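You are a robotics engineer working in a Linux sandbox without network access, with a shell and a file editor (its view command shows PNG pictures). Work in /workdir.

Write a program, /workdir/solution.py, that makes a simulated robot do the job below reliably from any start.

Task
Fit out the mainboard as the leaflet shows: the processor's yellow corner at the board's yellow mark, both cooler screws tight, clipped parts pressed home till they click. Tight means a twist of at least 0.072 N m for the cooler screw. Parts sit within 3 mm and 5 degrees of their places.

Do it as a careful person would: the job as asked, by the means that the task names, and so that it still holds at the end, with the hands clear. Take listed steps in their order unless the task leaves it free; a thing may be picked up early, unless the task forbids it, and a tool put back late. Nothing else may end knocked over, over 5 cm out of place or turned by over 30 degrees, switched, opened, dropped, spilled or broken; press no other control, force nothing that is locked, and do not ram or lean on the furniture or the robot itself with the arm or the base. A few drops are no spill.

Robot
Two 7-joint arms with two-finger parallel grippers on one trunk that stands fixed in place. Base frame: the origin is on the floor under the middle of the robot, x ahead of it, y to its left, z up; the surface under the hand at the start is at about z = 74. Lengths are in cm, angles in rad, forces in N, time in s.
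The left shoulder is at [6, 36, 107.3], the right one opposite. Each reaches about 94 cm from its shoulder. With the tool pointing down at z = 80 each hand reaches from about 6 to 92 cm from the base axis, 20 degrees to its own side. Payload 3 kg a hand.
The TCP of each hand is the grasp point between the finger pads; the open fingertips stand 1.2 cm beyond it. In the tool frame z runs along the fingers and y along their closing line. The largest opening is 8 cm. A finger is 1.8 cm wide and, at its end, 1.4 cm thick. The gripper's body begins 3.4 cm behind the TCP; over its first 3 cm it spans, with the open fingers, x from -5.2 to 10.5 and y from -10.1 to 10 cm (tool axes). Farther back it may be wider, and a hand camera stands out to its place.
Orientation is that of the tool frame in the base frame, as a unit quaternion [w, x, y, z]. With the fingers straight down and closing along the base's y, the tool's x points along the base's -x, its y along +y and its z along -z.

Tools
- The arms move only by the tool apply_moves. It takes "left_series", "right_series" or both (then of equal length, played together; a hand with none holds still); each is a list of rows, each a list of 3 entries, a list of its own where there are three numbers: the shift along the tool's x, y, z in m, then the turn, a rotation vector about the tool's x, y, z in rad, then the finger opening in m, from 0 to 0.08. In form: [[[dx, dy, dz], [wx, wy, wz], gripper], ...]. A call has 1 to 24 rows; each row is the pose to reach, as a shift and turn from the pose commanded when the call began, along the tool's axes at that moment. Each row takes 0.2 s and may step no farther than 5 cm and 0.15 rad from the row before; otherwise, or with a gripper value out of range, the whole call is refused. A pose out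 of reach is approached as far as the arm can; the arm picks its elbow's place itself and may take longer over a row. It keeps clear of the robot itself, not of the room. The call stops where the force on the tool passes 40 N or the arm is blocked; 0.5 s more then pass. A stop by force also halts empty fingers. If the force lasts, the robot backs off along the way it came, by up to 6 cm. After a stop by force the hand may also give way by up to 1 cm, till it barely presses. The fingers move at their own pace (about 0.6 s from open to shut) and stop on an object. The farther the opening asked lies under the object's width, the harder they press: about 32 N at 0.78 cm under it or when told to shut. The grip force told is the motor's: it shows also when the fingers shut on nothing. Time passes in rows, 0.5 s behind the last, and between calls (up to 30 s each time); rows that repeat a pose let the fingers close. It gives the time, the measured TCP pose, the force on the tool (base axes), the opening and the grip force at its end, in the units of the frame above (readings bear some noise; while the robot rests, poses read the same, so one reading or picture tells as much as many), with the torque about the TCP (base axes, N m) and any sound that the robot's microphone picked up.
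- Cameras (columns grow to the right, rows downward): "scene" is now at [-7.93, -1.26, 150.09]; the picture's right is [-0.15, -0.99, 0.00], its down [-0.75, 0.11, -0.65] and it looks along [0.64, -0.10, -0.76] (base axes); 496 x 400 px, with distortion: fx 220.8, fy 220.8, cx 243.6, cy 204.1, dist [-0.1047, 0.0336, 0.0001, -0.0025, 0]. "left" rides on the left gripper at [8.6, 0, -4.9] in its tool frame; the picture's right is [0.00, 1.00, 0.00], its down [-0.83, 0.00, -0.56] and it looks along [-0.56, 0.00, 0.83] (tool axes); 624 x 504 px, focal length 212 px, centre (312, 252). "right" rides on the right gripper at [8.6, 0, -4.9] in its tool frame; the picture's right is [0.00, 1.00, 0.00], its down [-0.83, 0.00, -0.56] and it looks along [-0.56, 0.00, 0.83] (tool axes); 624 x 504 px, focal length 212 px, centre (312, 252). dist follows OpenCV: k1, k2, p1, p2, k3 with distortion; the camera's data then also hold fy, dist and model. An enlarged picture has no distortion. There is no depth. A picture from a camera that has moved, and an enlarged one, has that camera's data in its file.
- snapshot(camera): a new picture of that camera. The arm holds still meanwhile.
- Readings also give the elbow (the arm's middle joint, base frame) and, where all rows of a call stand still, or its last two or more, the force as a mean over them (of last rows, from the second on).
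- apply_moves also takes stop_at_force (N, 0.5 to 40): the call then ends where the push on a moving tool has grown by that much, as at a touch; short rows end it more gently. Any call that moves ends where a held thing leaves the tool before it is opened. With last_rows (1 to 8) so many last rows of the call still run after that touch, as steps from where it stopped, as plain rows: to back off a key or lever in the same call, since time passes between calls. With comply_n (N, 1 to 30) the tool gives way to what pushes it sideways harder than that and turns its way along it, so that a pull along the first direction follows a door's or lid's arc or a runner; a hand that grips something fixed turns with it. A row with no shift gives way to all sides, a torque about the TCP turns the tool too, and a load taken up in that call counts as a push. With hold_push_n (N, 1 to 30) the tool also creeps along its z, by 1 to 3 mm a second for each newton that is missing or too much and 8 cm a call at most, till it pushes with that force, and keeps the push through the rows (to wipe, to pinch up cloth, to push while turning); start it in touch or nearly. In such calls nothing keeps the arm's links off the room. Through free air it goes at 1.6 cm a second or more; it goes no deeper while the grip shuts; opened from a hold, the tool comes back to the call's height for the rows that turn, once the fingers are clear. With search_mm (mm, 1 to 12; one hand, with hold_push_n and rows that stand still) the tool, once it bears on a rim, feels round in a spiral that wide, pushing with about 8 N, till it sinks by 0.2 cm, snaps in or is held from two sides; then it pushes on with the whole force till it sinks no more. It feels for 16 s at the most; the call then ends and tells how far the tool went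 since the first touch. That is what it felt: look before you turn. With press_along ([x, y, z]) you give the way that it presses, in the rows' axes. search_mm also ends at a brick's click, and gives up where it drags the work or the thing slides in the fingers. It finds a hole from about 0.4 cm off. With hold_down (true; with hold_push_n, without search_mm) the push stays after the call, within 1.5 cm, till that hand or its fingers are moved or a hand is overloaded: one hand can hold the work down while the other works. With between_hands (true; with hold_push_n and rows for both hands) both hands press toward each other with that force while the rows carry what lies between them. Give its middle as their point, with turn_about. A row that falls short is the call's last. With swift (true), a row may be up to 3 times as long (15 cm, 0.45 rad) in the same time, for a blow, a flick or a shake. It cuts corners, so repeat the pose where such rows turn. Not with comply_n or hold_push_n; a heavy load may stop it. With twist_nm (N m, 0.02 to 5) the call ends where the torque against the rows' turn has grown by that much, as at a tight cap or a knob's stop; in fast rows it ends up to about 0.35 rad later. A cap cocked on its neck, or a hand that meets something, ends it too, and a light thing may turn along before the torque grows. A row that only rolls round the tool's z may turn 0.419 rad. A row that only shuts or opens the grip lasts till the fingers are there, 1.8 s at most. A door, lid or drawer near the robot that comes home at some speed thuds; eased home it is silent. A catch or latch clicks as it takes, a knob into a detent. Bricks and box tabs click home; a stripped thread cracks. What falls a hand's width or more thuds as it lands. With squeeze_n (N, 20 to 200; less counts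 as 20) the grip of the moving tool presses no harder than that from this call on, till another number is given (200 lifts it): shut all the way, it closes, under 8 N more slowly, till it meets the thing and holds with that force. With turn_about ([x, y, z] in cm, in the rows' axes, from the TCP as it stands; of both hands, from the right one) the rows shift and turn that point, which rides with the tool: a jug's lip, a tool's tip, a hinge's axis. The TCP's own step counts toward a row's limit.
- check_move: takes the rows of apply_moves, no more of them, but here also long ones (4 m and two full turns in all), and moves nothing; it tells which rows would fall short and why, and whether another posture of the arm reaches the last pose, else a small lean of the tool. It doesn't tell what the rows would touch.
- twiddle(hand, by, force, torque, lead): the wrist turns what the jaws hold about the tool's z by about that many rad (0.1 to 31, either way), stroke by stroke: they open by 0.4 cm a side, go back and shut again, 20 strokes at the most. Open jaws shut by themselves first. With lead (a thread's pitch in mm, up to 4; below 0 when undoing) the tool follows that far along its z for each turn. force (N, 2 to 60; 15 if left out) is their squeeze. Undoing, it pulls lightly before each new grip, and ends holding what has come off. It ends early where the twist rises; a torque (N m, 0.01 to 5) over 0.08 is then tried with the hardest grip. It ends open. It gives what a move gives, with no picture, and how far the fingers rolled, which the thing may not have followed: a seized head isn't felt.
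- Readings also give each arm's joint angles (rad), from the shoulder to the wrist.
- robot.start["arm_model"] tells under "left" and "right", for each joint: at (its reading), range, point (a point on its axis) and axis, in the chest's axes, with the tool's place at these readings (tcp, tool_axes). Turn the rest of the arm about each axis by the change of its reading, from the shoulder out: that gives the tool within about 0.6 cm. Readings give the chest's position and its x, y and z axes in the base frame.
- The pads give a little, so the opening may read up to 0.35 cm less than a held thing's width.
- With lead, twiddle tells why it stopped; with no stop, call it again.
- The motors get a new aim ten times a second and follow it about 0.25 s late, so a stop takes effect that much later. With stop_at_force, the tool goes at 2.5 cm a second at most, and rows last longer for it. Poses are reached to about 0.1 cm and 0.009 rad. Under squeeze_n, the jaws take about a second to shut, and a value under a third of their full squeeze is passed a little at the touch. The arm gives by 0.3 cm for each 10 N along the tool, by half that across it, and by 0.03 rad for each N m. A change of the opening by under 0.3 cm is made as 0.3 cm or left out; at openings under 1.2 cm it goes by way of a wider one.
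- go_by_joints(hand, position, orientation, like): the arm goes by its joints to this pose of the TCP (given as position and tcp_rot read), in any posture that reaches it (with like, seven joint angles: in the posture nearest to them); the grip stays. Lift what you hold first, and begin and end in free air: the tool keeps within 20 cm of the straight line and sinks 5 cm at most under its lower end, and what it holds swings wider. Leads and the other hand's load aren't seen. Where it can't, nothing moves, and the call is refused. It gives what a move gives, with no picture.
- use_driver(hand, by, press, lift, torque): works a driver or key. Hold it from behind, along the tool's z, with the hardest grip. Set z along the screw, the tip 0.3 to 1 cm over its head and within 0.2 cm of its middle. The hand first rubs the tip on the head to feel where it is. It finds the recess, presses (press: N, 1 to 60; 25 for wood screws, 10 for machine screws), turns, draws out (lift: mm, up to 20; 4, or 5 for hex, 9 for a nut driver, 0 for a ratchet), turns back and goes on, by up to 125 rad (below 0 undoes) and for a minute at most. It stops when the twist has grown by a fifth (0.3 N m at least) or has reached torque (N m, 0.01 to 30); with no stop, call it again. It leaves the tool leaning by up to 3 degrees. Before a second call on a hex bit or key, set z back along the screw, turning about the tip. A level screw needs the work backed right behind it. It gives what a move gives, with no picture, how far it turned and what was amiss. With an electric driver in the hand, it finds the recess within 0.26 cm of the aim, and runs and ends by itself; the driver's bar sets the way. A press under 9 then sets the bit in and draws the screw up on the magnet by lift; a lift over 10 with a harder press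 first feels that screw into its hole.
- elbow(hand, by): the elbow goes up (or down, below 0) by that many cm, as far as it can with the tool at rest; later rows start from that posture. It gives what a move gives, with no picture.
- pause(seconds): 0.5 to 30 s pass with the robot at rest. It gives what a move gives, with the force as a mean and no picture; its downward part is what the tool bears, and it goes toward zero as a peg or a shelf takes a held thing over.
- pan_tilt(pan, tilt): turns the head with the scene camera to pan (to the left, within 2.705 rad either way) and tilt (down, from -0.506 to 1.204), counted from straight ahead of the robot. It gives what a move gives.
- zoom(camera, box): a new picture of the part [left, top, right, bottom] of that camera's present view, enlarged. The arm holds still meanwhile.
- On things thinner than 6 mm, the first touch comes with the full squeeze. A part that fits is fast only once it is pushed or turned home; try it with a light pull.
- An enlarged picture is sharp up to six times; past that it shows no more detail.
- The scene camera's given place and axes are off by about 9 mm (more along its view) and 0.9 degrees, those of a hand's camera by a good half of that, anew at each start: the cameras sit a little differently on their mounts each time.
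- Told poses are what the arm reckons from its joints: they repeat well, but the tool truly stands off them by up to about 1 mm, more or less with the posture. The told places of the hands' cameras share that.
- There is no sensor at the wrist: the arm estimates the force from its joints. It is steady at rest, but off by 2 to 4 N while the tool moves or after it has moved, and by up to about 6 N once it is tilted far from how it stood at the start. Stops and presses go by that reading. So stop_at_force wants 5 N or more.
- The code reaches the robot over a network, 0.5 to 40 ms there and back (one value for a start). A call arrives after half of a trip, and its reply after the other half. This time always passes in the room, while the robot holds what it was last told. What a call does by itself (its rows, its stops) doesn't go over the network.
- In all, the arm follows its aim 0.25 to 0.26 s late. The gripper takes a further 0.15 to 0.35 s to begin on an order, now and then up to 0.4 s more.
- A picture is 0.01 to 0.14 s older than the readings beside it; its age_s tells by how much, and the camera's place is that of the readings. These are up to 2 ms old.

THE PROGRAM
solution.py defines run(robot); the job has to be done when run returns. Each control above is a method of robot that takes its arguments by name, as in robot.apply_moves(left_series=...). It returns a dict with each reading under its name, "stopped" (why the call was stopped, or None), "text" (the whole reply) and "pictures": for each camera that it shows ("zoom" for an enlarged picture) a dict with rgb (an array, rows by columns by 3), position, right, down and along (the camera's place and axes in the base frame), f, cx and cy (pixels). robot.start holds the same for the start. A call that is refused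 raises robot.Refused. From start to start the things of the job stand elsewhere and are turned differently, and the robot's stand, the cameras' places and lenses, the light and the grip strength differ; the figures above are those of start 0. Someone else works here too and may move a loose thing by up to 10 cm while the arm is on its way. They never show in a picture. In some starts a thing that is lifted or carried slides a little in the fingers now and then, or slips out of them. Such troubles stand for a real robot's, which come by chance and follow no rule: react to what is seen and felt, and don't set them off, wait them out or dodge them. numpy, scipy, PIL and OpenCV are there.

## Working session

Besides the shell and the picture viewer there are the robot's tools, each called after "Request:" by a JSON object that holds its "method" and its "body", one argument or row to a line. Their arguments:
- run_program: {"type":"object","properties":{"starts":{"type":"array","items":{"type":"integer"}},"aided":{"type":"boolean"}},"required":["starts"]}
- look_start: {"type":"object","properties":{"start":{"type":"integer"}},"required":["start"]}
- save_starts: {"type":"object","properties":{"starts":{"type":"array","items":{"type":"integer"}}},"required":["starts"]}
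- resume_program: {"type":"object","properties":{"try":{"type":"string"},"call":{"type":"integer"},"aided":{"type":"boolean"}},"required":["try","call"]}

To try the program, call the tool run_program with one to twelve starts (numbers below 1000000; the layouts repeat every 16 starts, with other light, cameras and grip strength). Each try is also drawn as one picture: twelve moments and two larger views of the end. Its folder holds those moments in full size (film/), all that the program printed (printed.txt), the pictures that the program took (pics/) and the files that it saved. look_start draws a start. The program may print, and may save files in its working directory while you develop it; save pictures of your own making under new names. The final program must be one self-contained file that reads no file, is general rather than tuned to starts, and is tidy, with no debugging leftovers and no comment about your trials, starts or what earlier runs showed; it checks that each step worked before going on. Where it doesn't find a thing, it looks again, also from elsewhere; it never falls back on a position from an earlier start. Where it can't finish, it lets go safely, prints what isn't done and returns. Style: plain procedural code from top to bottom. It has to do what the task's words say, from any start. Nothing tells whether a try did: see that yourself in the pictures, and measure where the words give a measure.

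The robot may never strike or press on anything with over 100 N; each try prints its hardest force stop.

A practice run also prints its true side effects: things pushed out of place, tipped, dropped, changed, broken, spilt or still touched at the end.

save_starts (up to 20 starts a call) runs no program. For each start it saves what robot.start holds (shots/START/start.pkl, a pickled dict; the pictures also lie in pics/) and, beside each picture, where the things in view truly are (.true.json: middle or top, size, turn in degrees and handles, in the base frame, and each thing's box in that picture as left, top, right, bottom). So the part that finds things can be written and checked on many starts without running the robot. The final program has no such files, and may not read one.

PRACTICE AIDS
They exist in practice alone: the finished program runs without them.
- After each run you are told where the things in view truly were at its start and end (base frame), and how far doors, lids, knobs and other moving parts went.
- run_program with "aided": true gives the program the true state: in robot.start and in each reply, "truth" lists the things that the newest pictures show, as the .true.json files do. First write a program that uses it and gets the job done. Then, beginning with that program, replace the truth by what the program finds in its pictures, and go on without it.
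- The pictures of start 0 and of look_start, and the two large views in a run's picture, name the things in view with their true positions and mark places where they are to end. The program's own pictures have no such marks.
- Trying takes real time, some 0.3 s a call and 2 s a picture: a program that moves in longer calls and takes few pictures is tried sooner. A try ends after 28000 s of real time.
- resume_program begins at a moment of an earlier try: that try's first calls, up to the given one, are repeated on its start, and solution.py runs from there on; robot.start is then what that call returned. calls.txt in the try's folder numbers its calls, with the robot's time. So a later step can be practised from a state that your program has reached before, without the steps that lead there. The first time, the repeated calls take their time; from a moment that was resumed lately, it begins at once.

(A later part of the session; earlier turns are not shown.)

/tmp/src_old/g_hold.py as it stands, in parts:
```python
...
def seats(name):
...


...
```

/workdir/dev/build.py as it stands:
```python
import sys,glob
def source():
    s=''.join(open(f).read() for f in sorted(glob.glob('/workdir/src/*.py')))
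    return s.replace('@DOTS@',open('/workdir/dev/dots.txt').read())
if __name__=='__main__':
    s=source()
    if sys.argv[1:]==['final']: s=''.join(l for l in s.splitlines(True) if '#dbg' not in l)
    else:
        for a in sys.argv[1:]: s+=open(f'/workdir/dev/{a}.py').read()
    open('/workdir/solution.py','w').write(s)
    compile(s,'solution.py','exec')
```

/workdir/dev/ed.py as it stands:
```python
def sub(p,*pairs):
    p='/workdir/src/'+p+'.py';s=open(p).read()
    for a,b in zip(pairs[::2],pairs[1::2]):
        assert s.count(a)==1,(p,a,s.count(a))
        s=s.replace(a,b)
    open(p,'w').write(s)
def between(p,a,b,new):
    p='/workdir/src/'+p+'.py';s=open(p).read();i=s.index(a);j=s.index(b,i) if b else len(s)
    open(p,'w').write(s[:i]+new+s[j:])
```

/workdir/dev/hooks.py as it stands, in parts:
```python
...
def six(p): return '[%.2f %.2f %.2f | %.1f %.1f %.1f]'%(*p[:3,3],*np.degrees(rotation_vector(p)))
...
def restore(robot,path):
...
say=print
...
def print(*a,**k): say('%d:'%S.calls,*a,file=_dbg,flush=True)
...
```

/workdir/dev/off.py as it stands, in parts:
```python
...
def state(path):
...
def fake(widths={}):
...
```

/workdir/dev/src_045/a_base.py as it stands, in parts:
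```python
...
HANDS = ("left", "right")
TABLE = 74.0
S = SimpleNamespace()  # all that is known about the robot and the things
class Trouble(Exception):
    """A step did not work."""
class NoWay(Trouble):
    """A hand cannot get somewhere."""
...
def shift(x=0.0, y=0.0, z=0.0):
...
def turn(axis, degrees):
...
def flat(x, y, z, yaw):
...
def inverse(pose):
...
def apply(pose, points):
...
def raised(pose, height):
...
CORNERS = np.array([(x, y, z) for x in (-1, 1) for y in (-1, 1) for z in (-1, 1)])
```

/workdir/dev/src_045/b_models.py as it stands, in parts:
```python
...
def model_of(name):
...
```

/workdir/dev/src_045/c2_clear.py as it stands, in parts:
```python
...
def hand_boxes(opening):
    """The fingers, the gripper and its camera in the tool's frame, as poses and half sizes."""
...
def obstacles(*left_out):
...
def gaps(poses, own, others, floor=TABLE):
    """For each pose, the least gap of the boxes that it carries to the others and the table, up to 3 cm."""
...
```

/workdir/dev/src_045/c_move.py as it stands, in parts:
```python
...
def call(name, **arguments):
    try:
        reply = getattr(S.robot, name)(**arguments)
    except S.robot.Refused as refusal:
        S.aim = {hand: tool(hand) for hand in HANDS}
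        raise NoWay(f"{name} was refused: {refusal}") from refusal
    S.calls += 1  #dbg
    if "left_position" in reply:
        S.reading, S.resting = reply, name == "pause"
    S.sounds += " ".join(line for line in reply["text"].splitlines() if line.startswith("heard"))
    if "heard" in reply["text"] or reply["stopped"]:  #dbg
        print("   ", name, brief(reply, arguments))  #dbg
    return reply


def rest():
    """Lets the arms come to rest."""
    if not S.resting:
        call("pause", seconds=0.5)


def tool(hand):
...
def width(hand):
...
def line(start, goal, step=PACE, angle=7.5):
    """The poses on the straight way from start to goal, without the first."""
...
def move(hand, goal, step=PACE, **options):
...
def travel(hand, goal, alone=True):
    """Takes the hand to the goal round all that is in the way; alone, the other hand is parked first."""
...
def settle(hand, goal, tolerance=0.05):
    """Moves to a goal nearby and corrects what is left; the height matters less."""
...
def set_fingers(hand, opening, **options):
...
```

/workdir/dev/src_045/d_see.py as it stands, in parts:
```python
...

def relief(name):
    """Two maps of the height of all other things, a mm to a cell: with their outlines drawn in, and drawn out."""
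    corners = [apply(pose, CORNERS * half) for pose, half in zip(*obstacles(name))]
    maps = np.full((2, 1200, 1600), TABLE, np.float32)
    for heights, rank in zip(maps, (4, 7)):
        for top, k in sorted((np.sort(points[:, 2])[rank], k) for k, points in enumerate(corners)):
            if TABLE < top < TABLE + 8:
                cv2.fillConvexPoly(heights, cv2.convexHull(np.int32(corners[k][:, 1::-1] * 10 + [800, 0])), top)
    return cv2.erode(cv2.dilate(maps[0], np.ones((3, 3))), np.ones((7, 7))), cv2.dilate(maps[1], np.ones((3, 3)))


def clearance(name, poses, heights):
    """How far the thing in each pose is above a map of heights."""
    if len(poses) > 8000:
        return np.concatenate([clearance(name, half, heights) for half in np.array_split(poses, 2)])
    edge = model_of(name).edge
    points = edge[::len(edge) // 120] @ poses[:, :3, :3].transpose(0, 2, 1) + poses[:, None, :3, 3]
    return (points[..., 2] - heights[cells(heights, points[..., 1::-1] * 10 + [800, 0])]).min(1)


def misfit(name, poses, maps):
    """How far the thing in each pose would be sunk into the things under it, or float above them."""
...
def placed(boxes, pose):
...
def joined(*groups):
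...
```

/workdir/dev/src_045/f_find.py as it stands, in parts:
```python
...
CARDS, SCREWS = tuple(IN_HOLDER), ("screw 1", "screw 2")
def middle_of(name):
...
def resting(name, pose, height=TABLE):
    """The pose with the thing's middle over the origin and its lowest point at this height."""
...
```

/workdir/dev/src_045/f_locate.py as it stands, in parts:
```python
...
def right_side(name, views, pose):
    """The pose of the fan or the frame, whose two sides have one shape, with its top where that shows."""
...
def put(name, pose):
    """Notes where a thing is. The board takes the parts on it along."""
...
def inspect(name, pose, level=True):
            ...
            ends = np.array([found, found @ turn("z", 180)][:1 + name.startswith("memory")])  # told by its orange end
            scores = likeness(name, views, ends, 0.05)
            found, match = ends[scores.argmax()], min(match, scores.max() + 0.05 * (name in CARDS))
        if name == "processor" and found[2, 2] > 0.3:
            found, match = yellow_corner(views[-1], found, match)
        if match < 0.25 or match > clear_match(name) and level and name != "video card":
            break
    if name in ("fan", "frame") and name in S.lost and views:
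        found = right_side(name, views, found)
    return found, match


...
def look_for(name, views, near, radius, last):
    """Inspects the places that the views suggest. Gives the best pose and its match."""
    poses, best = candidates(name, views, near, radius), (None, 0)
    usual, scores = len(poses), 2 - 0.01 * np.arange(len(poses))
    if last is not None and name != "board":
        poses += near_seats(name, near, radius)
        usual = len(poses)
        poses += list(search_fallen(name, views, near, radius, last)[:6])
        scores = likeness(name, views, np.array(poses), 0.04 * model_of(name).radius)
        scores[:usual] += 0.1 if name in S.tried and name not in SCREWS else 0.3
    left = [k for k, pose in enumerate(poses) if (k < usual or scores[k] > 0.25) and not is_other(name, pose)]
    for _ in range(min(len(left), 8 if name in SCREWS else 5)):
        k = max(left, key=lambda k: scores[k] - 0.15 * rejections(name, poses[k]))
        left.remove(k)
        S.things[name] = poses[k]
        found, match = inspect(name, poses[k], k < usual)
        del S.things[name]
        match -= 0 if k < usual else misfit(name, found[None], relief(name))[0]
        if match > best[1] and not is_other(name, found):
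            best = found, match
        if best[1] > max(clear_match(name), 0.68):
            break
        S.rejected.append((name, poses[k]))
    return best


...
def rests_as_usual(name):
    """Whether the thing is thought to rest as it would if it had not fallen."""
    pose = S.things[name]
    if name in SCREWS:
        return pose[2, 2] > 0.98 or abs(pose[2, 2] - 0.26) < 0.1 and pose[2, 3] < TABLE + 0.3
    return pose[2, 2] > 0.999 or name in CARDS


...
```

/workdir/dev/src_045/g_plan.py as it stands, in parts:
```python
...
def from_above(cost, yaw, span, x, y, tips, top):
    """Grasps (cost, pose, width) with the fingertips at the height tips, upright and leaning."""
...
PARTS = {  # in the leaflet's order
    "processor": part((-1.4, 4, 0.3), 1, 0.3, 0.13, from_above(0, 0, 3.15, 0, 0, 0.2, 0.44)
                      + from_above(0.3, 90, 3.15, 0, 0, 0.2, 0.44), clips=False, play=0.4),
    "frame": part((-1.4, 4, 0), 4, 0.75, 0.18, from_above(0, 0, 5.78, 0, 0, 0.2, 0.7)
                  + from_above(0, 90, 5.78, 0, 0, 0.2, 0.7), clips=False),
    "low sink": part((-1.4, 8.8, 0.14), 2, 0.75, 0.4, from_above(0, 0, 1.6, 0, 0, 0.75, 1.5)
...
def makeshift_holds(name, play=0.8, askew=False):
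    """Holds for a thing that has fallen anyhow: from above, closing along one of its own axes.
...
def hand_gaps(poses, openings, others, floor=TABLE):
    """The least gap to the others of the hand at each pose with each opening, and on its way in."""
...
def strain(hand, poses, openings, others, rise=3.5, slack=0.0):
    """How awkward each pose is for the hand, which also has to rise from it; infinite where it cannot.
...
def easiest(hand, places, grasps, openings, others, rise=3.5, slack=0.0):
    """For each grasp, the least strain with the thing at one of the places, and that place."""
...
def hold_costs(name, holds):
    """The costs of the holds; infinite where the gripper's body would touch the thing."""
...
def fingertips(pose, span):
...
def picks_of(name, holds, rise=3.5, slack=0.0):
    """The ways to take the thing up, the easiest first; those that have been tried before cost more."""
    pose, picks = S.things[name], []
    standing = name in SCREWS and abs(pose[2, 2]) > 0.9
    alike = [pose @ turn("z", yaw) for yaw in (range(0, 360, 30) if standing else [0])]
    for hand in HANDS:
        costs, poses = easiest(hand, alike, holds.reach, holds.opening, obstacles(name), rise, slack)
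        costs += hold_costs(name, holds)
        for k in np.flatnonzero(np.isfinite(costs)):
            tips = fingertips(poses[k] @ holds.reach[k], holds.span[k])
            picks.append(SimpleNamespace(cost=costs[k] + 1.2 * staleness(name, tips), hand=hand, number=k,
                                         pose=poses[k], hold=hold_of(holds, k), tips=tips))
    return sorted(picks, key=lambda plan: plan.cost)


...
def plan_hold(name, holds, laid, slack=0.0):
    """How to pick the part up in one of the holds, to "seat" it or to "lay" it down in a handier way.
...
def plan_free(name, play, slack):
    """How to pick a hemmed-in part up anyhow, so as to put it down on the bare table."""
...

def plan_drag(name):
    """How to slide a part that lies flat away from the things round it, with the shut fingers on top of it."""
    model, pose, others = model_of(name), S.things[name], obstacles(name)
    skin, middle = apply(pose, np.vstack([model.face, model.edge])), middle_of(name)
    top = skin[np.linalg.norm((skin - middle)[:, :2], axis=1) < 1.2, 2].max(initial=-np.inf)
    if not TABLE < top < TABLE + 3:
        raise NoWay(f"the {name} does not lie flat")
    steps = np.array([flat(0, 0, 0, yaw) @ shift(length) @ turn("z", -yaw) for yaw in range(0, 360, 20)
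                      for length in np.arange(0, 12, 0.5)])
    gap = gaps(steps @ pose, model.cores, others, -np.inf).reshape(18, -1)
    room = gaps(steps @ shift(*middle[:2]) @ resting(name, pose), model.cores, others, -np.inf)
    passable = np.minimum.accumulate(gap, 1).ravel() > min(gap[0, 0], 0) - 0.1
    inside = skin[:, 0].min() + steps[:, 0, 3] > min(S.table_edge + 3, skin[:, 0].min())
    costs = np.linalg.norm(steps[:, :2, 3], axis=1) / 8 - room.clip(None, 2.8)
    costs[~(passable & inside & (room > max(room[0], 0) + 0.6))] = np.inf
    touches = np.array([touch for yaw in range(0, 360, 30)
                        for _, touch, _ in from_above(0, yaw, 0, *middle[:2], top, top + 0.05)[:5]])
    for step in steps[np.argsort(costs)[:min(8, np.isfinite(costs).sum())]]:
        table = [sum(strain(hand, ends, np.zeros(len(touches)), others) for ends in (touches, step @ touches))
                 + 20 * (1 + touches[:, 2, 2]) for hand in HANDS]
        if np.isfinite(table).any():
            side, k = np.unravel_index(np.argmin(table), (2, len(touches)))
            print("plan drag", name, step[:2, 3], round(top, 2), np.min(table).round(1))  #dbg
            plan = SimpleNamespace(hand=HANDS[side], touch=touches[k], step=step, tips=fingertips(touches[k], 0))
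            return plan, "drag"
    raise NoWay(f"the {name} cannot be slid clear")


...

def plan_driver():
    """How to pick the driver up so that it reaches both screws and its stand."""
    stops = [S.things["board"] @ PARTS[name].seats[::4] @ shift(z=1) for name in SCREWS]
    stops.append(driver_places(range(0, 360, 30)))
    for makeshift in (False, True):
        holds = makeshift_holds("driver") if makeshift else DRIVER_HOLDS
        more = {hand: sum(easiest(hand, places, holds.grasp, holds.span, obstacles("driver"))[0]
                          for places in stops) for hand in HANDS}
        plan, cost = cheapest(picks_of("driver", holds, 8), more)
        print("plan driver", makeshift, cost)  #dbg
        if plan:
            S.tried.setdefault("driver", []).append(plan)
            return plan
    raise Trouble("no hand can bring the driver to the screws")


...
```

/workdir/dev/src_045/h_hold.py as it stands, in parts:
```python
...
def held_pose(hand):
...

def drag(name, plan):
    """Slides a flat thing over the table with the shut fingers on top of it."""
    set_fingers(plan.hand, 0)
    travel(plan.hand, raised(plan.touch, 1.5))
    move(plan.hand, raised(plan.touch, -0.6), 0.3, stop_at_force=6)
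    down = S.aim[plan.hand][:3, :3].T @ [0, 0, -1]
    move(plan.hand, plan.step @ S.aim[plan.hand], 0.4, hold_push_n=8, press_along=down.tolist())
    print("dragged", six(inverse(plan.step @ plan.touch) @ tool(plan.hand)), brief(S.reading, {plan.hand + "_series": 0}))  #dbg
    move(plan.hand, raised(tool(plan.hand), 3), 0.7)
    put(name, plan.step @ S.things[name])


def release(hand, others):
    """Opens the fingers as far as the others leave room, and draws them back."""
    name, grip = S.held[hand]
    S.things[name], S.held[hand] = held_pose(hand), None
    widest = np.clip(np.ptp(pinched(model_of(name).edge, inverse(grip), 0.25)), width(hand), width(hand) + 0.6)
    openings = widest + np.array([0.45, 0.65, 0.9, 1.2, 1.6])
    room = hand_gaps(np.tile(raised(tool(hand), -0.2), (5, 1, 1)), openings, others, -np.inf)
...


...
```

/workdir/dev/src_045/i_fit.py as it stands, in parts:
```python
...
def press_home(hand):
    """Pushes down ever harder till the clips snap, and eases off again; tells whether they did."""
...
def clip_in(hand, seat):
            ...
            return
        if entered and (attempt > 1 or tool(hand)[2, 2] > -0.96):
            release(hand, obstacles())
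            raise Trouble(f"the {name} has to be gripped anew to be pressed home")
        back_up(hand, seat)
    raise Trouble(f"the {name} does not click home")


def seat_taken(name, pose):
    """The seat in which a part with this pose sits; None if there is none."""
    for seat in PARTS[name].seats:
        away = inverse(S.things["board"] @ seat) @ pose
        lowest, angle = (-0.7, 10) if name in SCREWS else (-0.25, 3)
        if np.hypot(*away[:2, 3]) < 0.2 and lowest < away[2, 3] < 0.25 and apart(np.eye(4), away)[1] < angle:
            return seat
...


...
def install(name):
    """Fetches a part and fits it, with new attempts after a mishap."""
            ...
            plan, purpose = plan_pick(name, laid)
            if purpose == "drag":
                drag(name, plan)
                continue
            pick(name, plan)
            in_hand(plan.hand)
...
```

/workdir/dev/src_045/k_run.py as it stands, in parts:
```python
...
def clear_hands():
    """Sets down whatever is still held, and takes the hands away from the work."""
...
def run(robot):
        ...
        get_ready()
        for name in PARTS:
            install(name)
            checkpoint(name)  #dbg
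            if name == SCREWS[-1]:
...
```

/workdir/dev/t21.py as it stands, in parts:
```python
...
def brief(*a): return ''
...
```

```bash
cd /workdir; cat > /tmp/p1.py <<'E'
exec(open('/workdir/dev/ed.py').read())
between('d_see','def relief(name):','def clearance(','''def relief(name):
    """Two maps of the height of all other things, a mm to a cell: with their outlines drawn in, and drawn out."""
    heights = np.full((1200, 1600), TABLE, np.float32)
    for pose, half in zip(*obstacles(name)):
        corners = apply(pose, CORNERS * half)
        if TABLE < corners[:, 2].max() < TABLE + 9:
            spots = np.clip(corners[:, :2] * 10 + [0, 800], 0, np.array(heights.shape) - 2).astype(int)
            xs, ys = np.meshgrid(*map(np.arange, spots.min(0), spots.max(0) + 2))
            below = apply(inverse(pose), np.dstack([xs / 10, ys / 10 - 80, 0 * xs]))
            planes = (np.array([-half - 0.03, half + 0.03])[:, None, None] - below) / (pose[2, :3] + 1e-9)
            bottom, top = planes.min(0).max(2), planes.max(0).min(2)
            heights[xs, ys] = np.maximum(heights[xs, ys], np.where(bottom < top, top - 0.03, TABLE))
    heights = cv2.dilate(heights, np.ones((3, 3)))
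    return cv2.erode(heights, np.ones((7, 7))), heights


''')
sub('f_locate','''        found = right_side(name, views, found)
    return found, match
''','''        found = right_side(name, views, found)
    return found, match - (0 if level else misfit(name, found[None], relief(name))[0])
''','''        match -= 0 if k < usual else misfit(name, found[None], relief(name))[0]
''','','''    return pose[2, 2] > 0.999 or name in CARDS
''','''    return pose[2, 2] > 0.999 or name in CARDS and name not in S.tried
''')
between('g_plan','def plan_drag(name):','def plan_driver(','''def plan_touch(name, point, step):
    """How to set the shut fingers on top of the thing over a point, and move them by a step; None if they cannot."""
    model = model_of(name)
    skin = apply(S.things[name], np.vstack([model.face, model.edge]))
    top = skin[np.linalg.norm((skin - point)[:, :2], axis=1) < 1.2, 2].max(initial=0)
    touches = np.array([touch for yaw in range(0, 360, 30)
                        for _, touch, _ in from_above(0, yaw, 0, *point[:2], top, top + 0.05)[:5]])
    table = [sum(strain(hand, ends, np.zeros(len(touches)), obstacles(name)) for ends in (touches, step @ touches))
             + 20 * (1 + touches[:, 2, 2]) for hand in HANDS]
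    if not np.isfinite(table).any():
        return None
    side, k = np.unravel_index(np.argmin(table), (2, len(touches)))
    print("plan touch", name, step[:2, 3], round(top, 2), np.min(table).round(1))  #dbg
    return SimpleNamespace(hand=HANDS[side], touch=touches[k], step=step, tips=fingertips(touches[k], 0))


def plan_press(name):
    """How to press home a part that stands in its seat."""
    plan = plan_touch(name, S.things[name][:3, 3], shift())
    if not plan:
        raise NoWay(f"no hand can press the {name}")
    return plan, "press"


def plan_drag(name):
    """How to slide a part that lies flat away from the things round it."""
    model, pose, others, middle = model_of(name), S.things[name], obstacles(name), middle_of(name)
    outline = apply(pose, model.edge)
    if middle[2] > TABLE + 2:
        raise NoWay(f"the {name} does not lie flat")
    steps = np.array([flat(0, 0, 0, yaw) @ shift(length) @ turn("z", -yaw) for yaw in range(0, 360, 20)
                      for length in np.arange(0, 12, 0.5)])
    gap = gaps(steps @ pose, model.cores, others, -np.inf).reshape(18, -1)
    room = gaps(steps @ shift(*middle[:2]) @ resting(name, pose), model.cores, others, -np.inf)
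    passable = np.minimum.accumulate(gap, 1).ravel() > min(gap[0, 0], 0) - 0.1
    inside = outline[:, 0].min() + steps[:, 0, 3] > min(S.table_edge + 3, outline[:, 0].min())
    costs = np.linalg.norm(steps[:, :2, 3], axis=1) / 8 - room.clip(None, 2.8)
    costs[~(passable & inside & (room > max(room[0], 0) + 0.6))] = np.inf
    for step in steps[np.argsort(costs)[:min(8, np.isfinite(costs).sum())]]:
        plan = plan_touch(name, middle, step)
        if plan:
            return plan, "drag"
    raise NoWay(f"the {name} cannot be slid clear")


def plan_pick(name, laid):
    """How to get at the part, and what for. A method that has failed where the part now lies comes last."""
    loose = seat_taken(name, S.things[name]) is None
    methods = [(not loose, lambda: plan_press(name)),
               (True, lambda: plan_hold(name, PARTS[name].holds, laid)),
               (True, lambda: plan_hold(name, makeshift_holds(name), laid)),
               (loose, lambda: plan_drag(name)),
               (True, lambda: plan_hold(name, makeshift_holds(name, 0.4), laid, 0.15)),
               (loose, lambda: plan_free(name, 0.7, 0)),
               (loose, lambda: plan_free(name, 0.4, 0.15)),
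               (loose, lambda: plan_free(name, 0.3, 0.35))]
    failed = [old.method for old in S.tried.get(name, []) if np.linalg.norm(old.middle - middle_of(name)) < 1]
    usable = [k for k, (suits, _) in enumerate(methods) if suits]
    for k in sorted(usable, key=lambda k: max(failed.count(k) - (k == 1), 0)):
        try:
            plan, purpose = methods[k][1]()
        except NoWay:
            continue
        S.tried.setdefault(name, []).append(SimpleNamespace(method=k, tips=plan.tips, middle=middle_of(name)))
        return plan, purpose
    raise Trouble(f"no hand can take the {name}")


''')
sub('g_plan','''        for k in np.flatnonzero(np.isfinite(costs)):
            tips =''','''        fine = np.flatnonzero(np.isfinite(costs))
        shut = hand_gaps(poses[fine] @ holds.reach[fine], holds.span[fine], obstacles(name), -np.inf)
        for k in fine[shut > -0.1 - slack]:  # else the fingers would pinch a neighbour too
            tips =''')
between('h_hold','def drag(name, plan):','def release(','''def touch(plan):
    """Sets the shut fingers on top of a thing."""
    set_fingers(plan.hand, 0)
    travel(plan.hand, raised(plan.touch, 1.5))
    settle(plan.hand, raised(plan.touch, 1.1), 0.08)
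    S.idle, S.sounds = np.array(S.reading[plan.hand + "_force"]), ""
    move(plan.hand, raised(plan.touch, -0.8), 0.3, stop_at_force=6)


def drag(name, plan):
    """Slides a flat thing over the table with the shut fingers on top of it."""
    touch(plan)
    down = S.aim[plan.hand][:3, :3].T @ [0, 0, -1]
    move(plan.hand, plan.step @ S.aim[plan.hand], 0.4, hold_push_n=8, press_along=down.tolist())
    print("dragged", six(inverse(plan.step @ plan.touch) @ tool(plan.hand)), brief(S.reading, {plan.hand + "_series": 0}))  #dbg
    middle = middle_of(name) + (tool(plan.hand) - plan.touch)[:3, 3]
    put(name, shift(*middle[:2]) @ resting(name, S.things[name]))
    move(plan.hand, raised(tool(plan.hand), 3), 0.7)


''')
sub('i_fit','''        if entered and (attempt > 1 or tool(hand)[2, 2] > -0.96):
            release(hand, obstacles())
            raise Trouble(f"the {name} has to be gripped anew to be pressed home")
''','''        lopsided = tool(hand)[2, 2] > -0.96 or np.hypot(*(tool(hand) - held_pose(hand))[:2, 3]) > 1.5
        if entered and (attempt > 1 or lopsided):
            release(hand, obstacles())
            S.tried[name] = []
            raise Trouble(f"the {name} has to be pressed home in its middle")
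''','''def seat_taken(name, pose):
    """The seat in which a part with this pose sits; None if there is none."""
''','''def press(name, plan):
    """Presses a part that stands in its seat home with the shut fingers."""
    touch(plan)
    if press_home(plan.hand):
        S.seats[name] = seat_taken(name, S.things[name])
        put(name, S.things["board"] @ S.seats[name])
    move(plan.hand, raised(tool(plan.hand), 3), 0.7)


def seat_taken(name, pose):
    """The seat in which a part with this pose sits; None if there is none."""
    highest = max(0.25, PARTS[name].home)
''','lowest < away[2, 3] < 0.25 and','lowest < away[2, 3] < highest and',
'''            if purpose == "drag":
                drag(name, plan)
                continue
''','''            if purpose in ("drag", "press"):
                (drag if purpose == "drag" else press)(name, plan)
                continue
''')
sub('c_move','''    S.sounds += " ".join(line for line in reply["text"].splitlines() if line.startswith("heard"))
''','''    heard = " ".join(line for line in reply["text"].splitlines() if line.startswith("heard"))
    S.sounds += heard
    if "pop" in heard and not any(S.held.values()):
        note_unclipped()
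''','''def rest():''','''def note_unclipped():
    """Takes the clipped part that is next to the fingers for loose again."""
    hands = joined(*[placed(hand_boxes(width(hand)), tool(hand)) for hand in HANDS])
    near = {name: gaps([S.things[name]], model_of(name).boxes, hands)[0] for name in S.seats if PARTS[name].clips}
    if min(near.values(), default=1) < 1:
        del S.seats[min(near, key=near.get)]


def rest():''')
sub('k_run','''        for name in PARTS:
            install(name)
''','''        for name in 2 * list(PARTS):  # the second round is for a part that has come loose again
            install(name)
''')
E
python3 /tmp/p1.py; python3 dev/build.py final; python3 dev/lint.py; python3 dev/t23.py 2>&1 | tail -9 | cut -c1-200
```

```text
undefined set()
unused {'__static_attributes__', '__firstlineno__', '__module__', '__qualname__', 'run', '__doc__'}
S ['aim', 'arms', 'balance', 'before', 'chest', 'doubt', 'held', 'idle', 'in_stand', 'lost', 'models', 'mount', 'opening', 'origin', 'plain', 'random', 'reading', 'rejected', 'resting', 'robot', 'seats', 'sounds', 'table_edge', 'things', 'tight', 'tried']
long []
['(57.41 -32.72 75.44 y-84.7 t77.3)', '(63.16 -35.06 78.07 y93.1 t90.2)', '(58.08 -32.57 74.63 y-83.8 t50.7)', '(63.03 -35.45 78.17 y88.4 t95.6)'] [1.2   0.817 0.941 0.812]
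-86 75 (62.75 -31.86 76.77 y-85.3 t101.5) 0.5951452335902695 [0.757] [0.854] [array([-1.004]), array([-1.004])]
-86 -75 (57.36 -32.74 75.48 y-85.4 t76.1) 0.8388434257219416 [1.195] [0.] [array([0.085]), array([-0.329])]
-86 105 (62.77 -31.89 76.74 y-85.5 t100.0) 0.5919040573465667 [0.756] [0.751] [array([-0.901]), array([-0.901])]
-86 -105 (57.36 -32.74 75.52 y-85.1 t76.8) 0.8125023476175786 [1.194] [0.] [array([-0.018]), array([-0.328])]
94 75 (57.48 -34.55 76.14 y93.6 t76.1) 0.6815172132188027 [0.794] [1.] [array([-1.76]), array([-2.069])]
94 -75 (62.83 -33.68 75.95 y94.1 t76.5) 0.45516858529803617 [0.575] [1.] [array([-2.036]), array([-2.346])]
94 105 (57.48 -34.55 76.14 y93.6 t76.1) 0.7038701789179349 [0.794] [1.] [array([-1.761]), array([-2.071])]
94 -105 (63.19 -33.65 77.28 y94.6 t105.5) 0.420735375942872 [0.505] [1.] [array([-1.357]), array([-1.667])]
```

```bash
cd /workdir; cat > dev/t24.py <<'E'
exec(open('/workdir/dev/off.py').read())
# picks removed by the shut-finger check, over stock states
seen=set()
for f in sorted(glob.glob('/workdir/runs/04[2-5]*/state_stock_*.pkl')):
    st=int(f.split('start')[1].split('/')[0])%16
    if st in seen: continue
    seen.add(st);state(f[len('/workdir/runs/'):]);S.tried={};S.held={h:None for h in HANDS};fake()
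    out=[]
    for name in list(PARTS):
        if name not in S.things: continue
        holds=PARTS[name].holds;n=0
        for hand in HANDS:
            costs,poses=easiest(hand,[S.things[name]],holds.reach,holds.opening,obstacles(name),3.5,0)
            n+=np.isfinite(costs+hold_costs(name,holds)).sum()
        m=len(picks_of(name,holds))
        if n!=m or not m: out.append((name,int(n),m))
        S.things.pop(name)
    print(st,out,flush=True)
E
time python3 dev/t24.py
```

```text
0 []
1 []
5 []
8 []
9 [('fan', 0, 0)]
10 [('memory 1', 0, 0), ('video card', 0, 0)]
12 []
13 []
14 [('cooler', 0, 0)]
15 []
3 []
4 []
6 []
7 []
11 [('cooler', 0, 0)]
2 []
real	0m39.079s
user	0m38.757s
sys	0m0.129s
```

```bash
cd /workdir; ls runs/045_start272/state_trouble* runs/045_start274/state_trouble*; grep -n "^35[3-8]\b" runs/045_start272/calls.txt | cut -c1-120; cat > dev/e17.py <<'E'

@guarded
def run(robot):
    restore(robot,'045_start272/state_trouble_356.pkl');S.tried={};S.calls=0
    install('memory 2');say(S.calls,list(S.seats));clear_hands()
E
python3 dev/build.py hooks e17
```

```text
runs/045_start272/state_trouble_171.pkl
runs/045_start272/state_trouble_356.pkl
runs/045_start272/state_trouble_374.pkl
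runs/045_start272/state_trouble_407.pkl
runs/045_start272/state_trouble_427.pkl
runs/045_start272/state_trouble_510.pkl
runs/045_start272/state_trouble_544.pkl
runs/045_start272/state_trouble_596.pkl
runs/045_start274/state_trouble_438.pkl
runs/045_start274/state_trouble_460.pkl
353:353 550.3 s apply_moves
354:354 551.0 s apply_moves
355:355 552.4 s apply_moves
356:356 553.7 s apply_moves
357:357 555.9 s apply_moves
358:358 557.9 s apply_moves
```

Request:
{"method": "resume_program", "body": {
  "try": "045_start272",
  "call": 356,
  "aided": true
}}

```text
start 272: the program ran to its end; ended at 598 s after 25 calls; force stops 0; side effects: none; picture: runs/046_start272/film.png
truly, at the start (base frame, cm): bare mainboard middle [58.6, -14.3, 76.1], turned 173.0 degrees; processor middle [49.0, 10.0, 75.7], turned -98.0 degrees; socket frame middle [48.8, 25.1, 74.4], turned 145.0 degrees; processor cooler middle [77.3, 13.7, 75.8], turned 142.0 degrees; tall regulator heat sink middle [58.9, 24.4, 75.1], turned 93.0 degrees; low regulator heat sink middle [58.6, 15.9, 74.7], turned 134.0 degrees; chipset heat sink middle [50.0, 34.4, 74.6], turned -69.0 degrees; drive heat sink middle [65.2, 15.9, 74.5], turned -102.0 degrees; cooler screw middle [58.1, 9.4, 74.4], turned 166.0 degrees; cooler screw middle [48.7, 1.4, 74.4], turned -116.0 degrees; cooler fan middle [73.0, 31.4, 74.7], turned 85.0 degrees; memory stick middle [48.7, -44.0, 76.3], turned -171.0 degrees; memory stick middle [53.0, -43.4, 76.3], turned -171.0 degrees; video card middle [64.0, -52.2, 75.6], turned -22.0 degrees; network card middle [59.1, -43.0, 77.6], turned -81.0 degrees; screw block middle [60.3, 4.5, 74.7], turned 0.0 degrees
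truly, at the end (base frame, cm): bare mainboard middle [58.6, -14.3, 76.1], turned 173.0 degrees; processor middle [49.0, 10.0, 75.7], turned -98.0 degrees; socket frame middle [48.8, 25.1, 74.4], turned 145.0 degrees; processor cooler middle [77.3, 13.7, 75.8], turned 142.0 degrees; tall regulator heat sink middle [58.9, 24.4, 75.1], turned 93.0 degrees; low regulator heat sink middle [58.6, 15.9, 74.7], turned 134.0 degrees; chipset heat sink middle [50.0, 34.4, 74.6], turned -69.0 degrees; drive heat sink middle [65.2, 15.9, 74.5], turned -102.0 degrees; cooler screw middle [58.1, 9.4, 74.4], turned 166.0 degrees; cooler screw middle [48.7, 1.4, 74.4], turned -116.0 degrees; cooler fan middle [73.0, 31.4, 74.7], turned 85.0 degrees; memory stick middle [51.7, -16.3, 77.6], turned 173.0 degrees; memory stick middle [49.3, -16.0, 77.6], turned 173.0 degrees; video card middle [63.9, -52.3, 75.6], turned -22.0 degrees; network card middle [59.0, -43.0, 77.6], turned -81.0 degrees; card holder middle [59.1, -43.5, 75.4], turned -81.0 degrees
22 ['memory 1', 'memory 2']
```

```bash
cd /workdir; cut -c1-170 runs/046_start272/debug.txt | head -30; python3 dev/build.py final; python3 dev/lint.py; cp solution.py dev/final_047.py; wc solution.py
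```

```text
356: RESTORED trouble 553.7 553.7 [47.98, 52.03, 105.98] [47.98, 52.02, 105.98]
4: inspect memory 2 (49.33 -15.97 75.90 y173.2 t0.2) (49.40 -15.97 75.90 y173.0 t0.2) 0.88 [1.348]
4: plan touch memory 2 [0. 0.] 79.32 0.6
9: unwind left [-0.09 -0.25  0.49  2.34  0.14  1.02  0.32] [ 0.43 -0.22  0.    2.35  0.    1.01  0.43] [ 0.4  -0.22  0.02  2.35  0.01  1.01  0.42] [0.04 0.00 -0.00 | 0.1 
14:     apply_moves l f[0.7,-0.3,0.5] tq[0.15,-0.1,0.24] w0.00 g34 | stopped in row 6 (left hand): FORCE
15: push (49.43 -16.00 80.63 y180.0 t179.8) l f[0.0,0.3,5.3] tq[0.21,-0.24,0.13] w0.00 g33 | 
16: push (49.44 -16.00 80.62 y180.0 t179.8) l f[-0.1,-0.3,8.6] tq[0.17,-0.23,0.13] w0.00 g33 | 
17: push (49.46 -16.00 80.61 y-179.9 t179.9) l f[-0.7,0.8,14.0] tq[0.23,-0.29,0.12] w0.00 g33 | 
18: push (49.56 -16.00 80.61 y180.0 t179.8) l f[-0.9,2.5,19.3] tq[0.21,-0.25,0.1] w0.00 g33 | 
19:     apply_moves l f[-1.6,1.6,23.3] tq[0.28,-0.36,0.07] w0.00 g33 | heard: snap
19: push (49.47 -15.99 80.50 y-180.0 t179.6) l f[-1.6,1.6,23.3] tq[0.28,-0.36,0.07] w0.00 g33 | heard: snap
21: eased l f[0.5,0.0,3.0] tq[0.24,-0.24,0.09] w0.00 g33 | 
undefined set()
unused {'__doc__', '__static_attributes__', '__module__', '__firstlineno__', 'run', '__qualname__'}
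S ['aim', 'arms', 'balance', 'before', 'chest', 'doubt', 'held', 'idle', 'in_stand', 'lost', 'models', 'mount', 'opening', 'origin', 'plain', 'random', 'reading', 'rejected', 'resting', 'robot', 'seats', 'sounds', 'table_edge', 'things', 'tight', 'tried']
long []
  2631  16307 127801 solution.py
```

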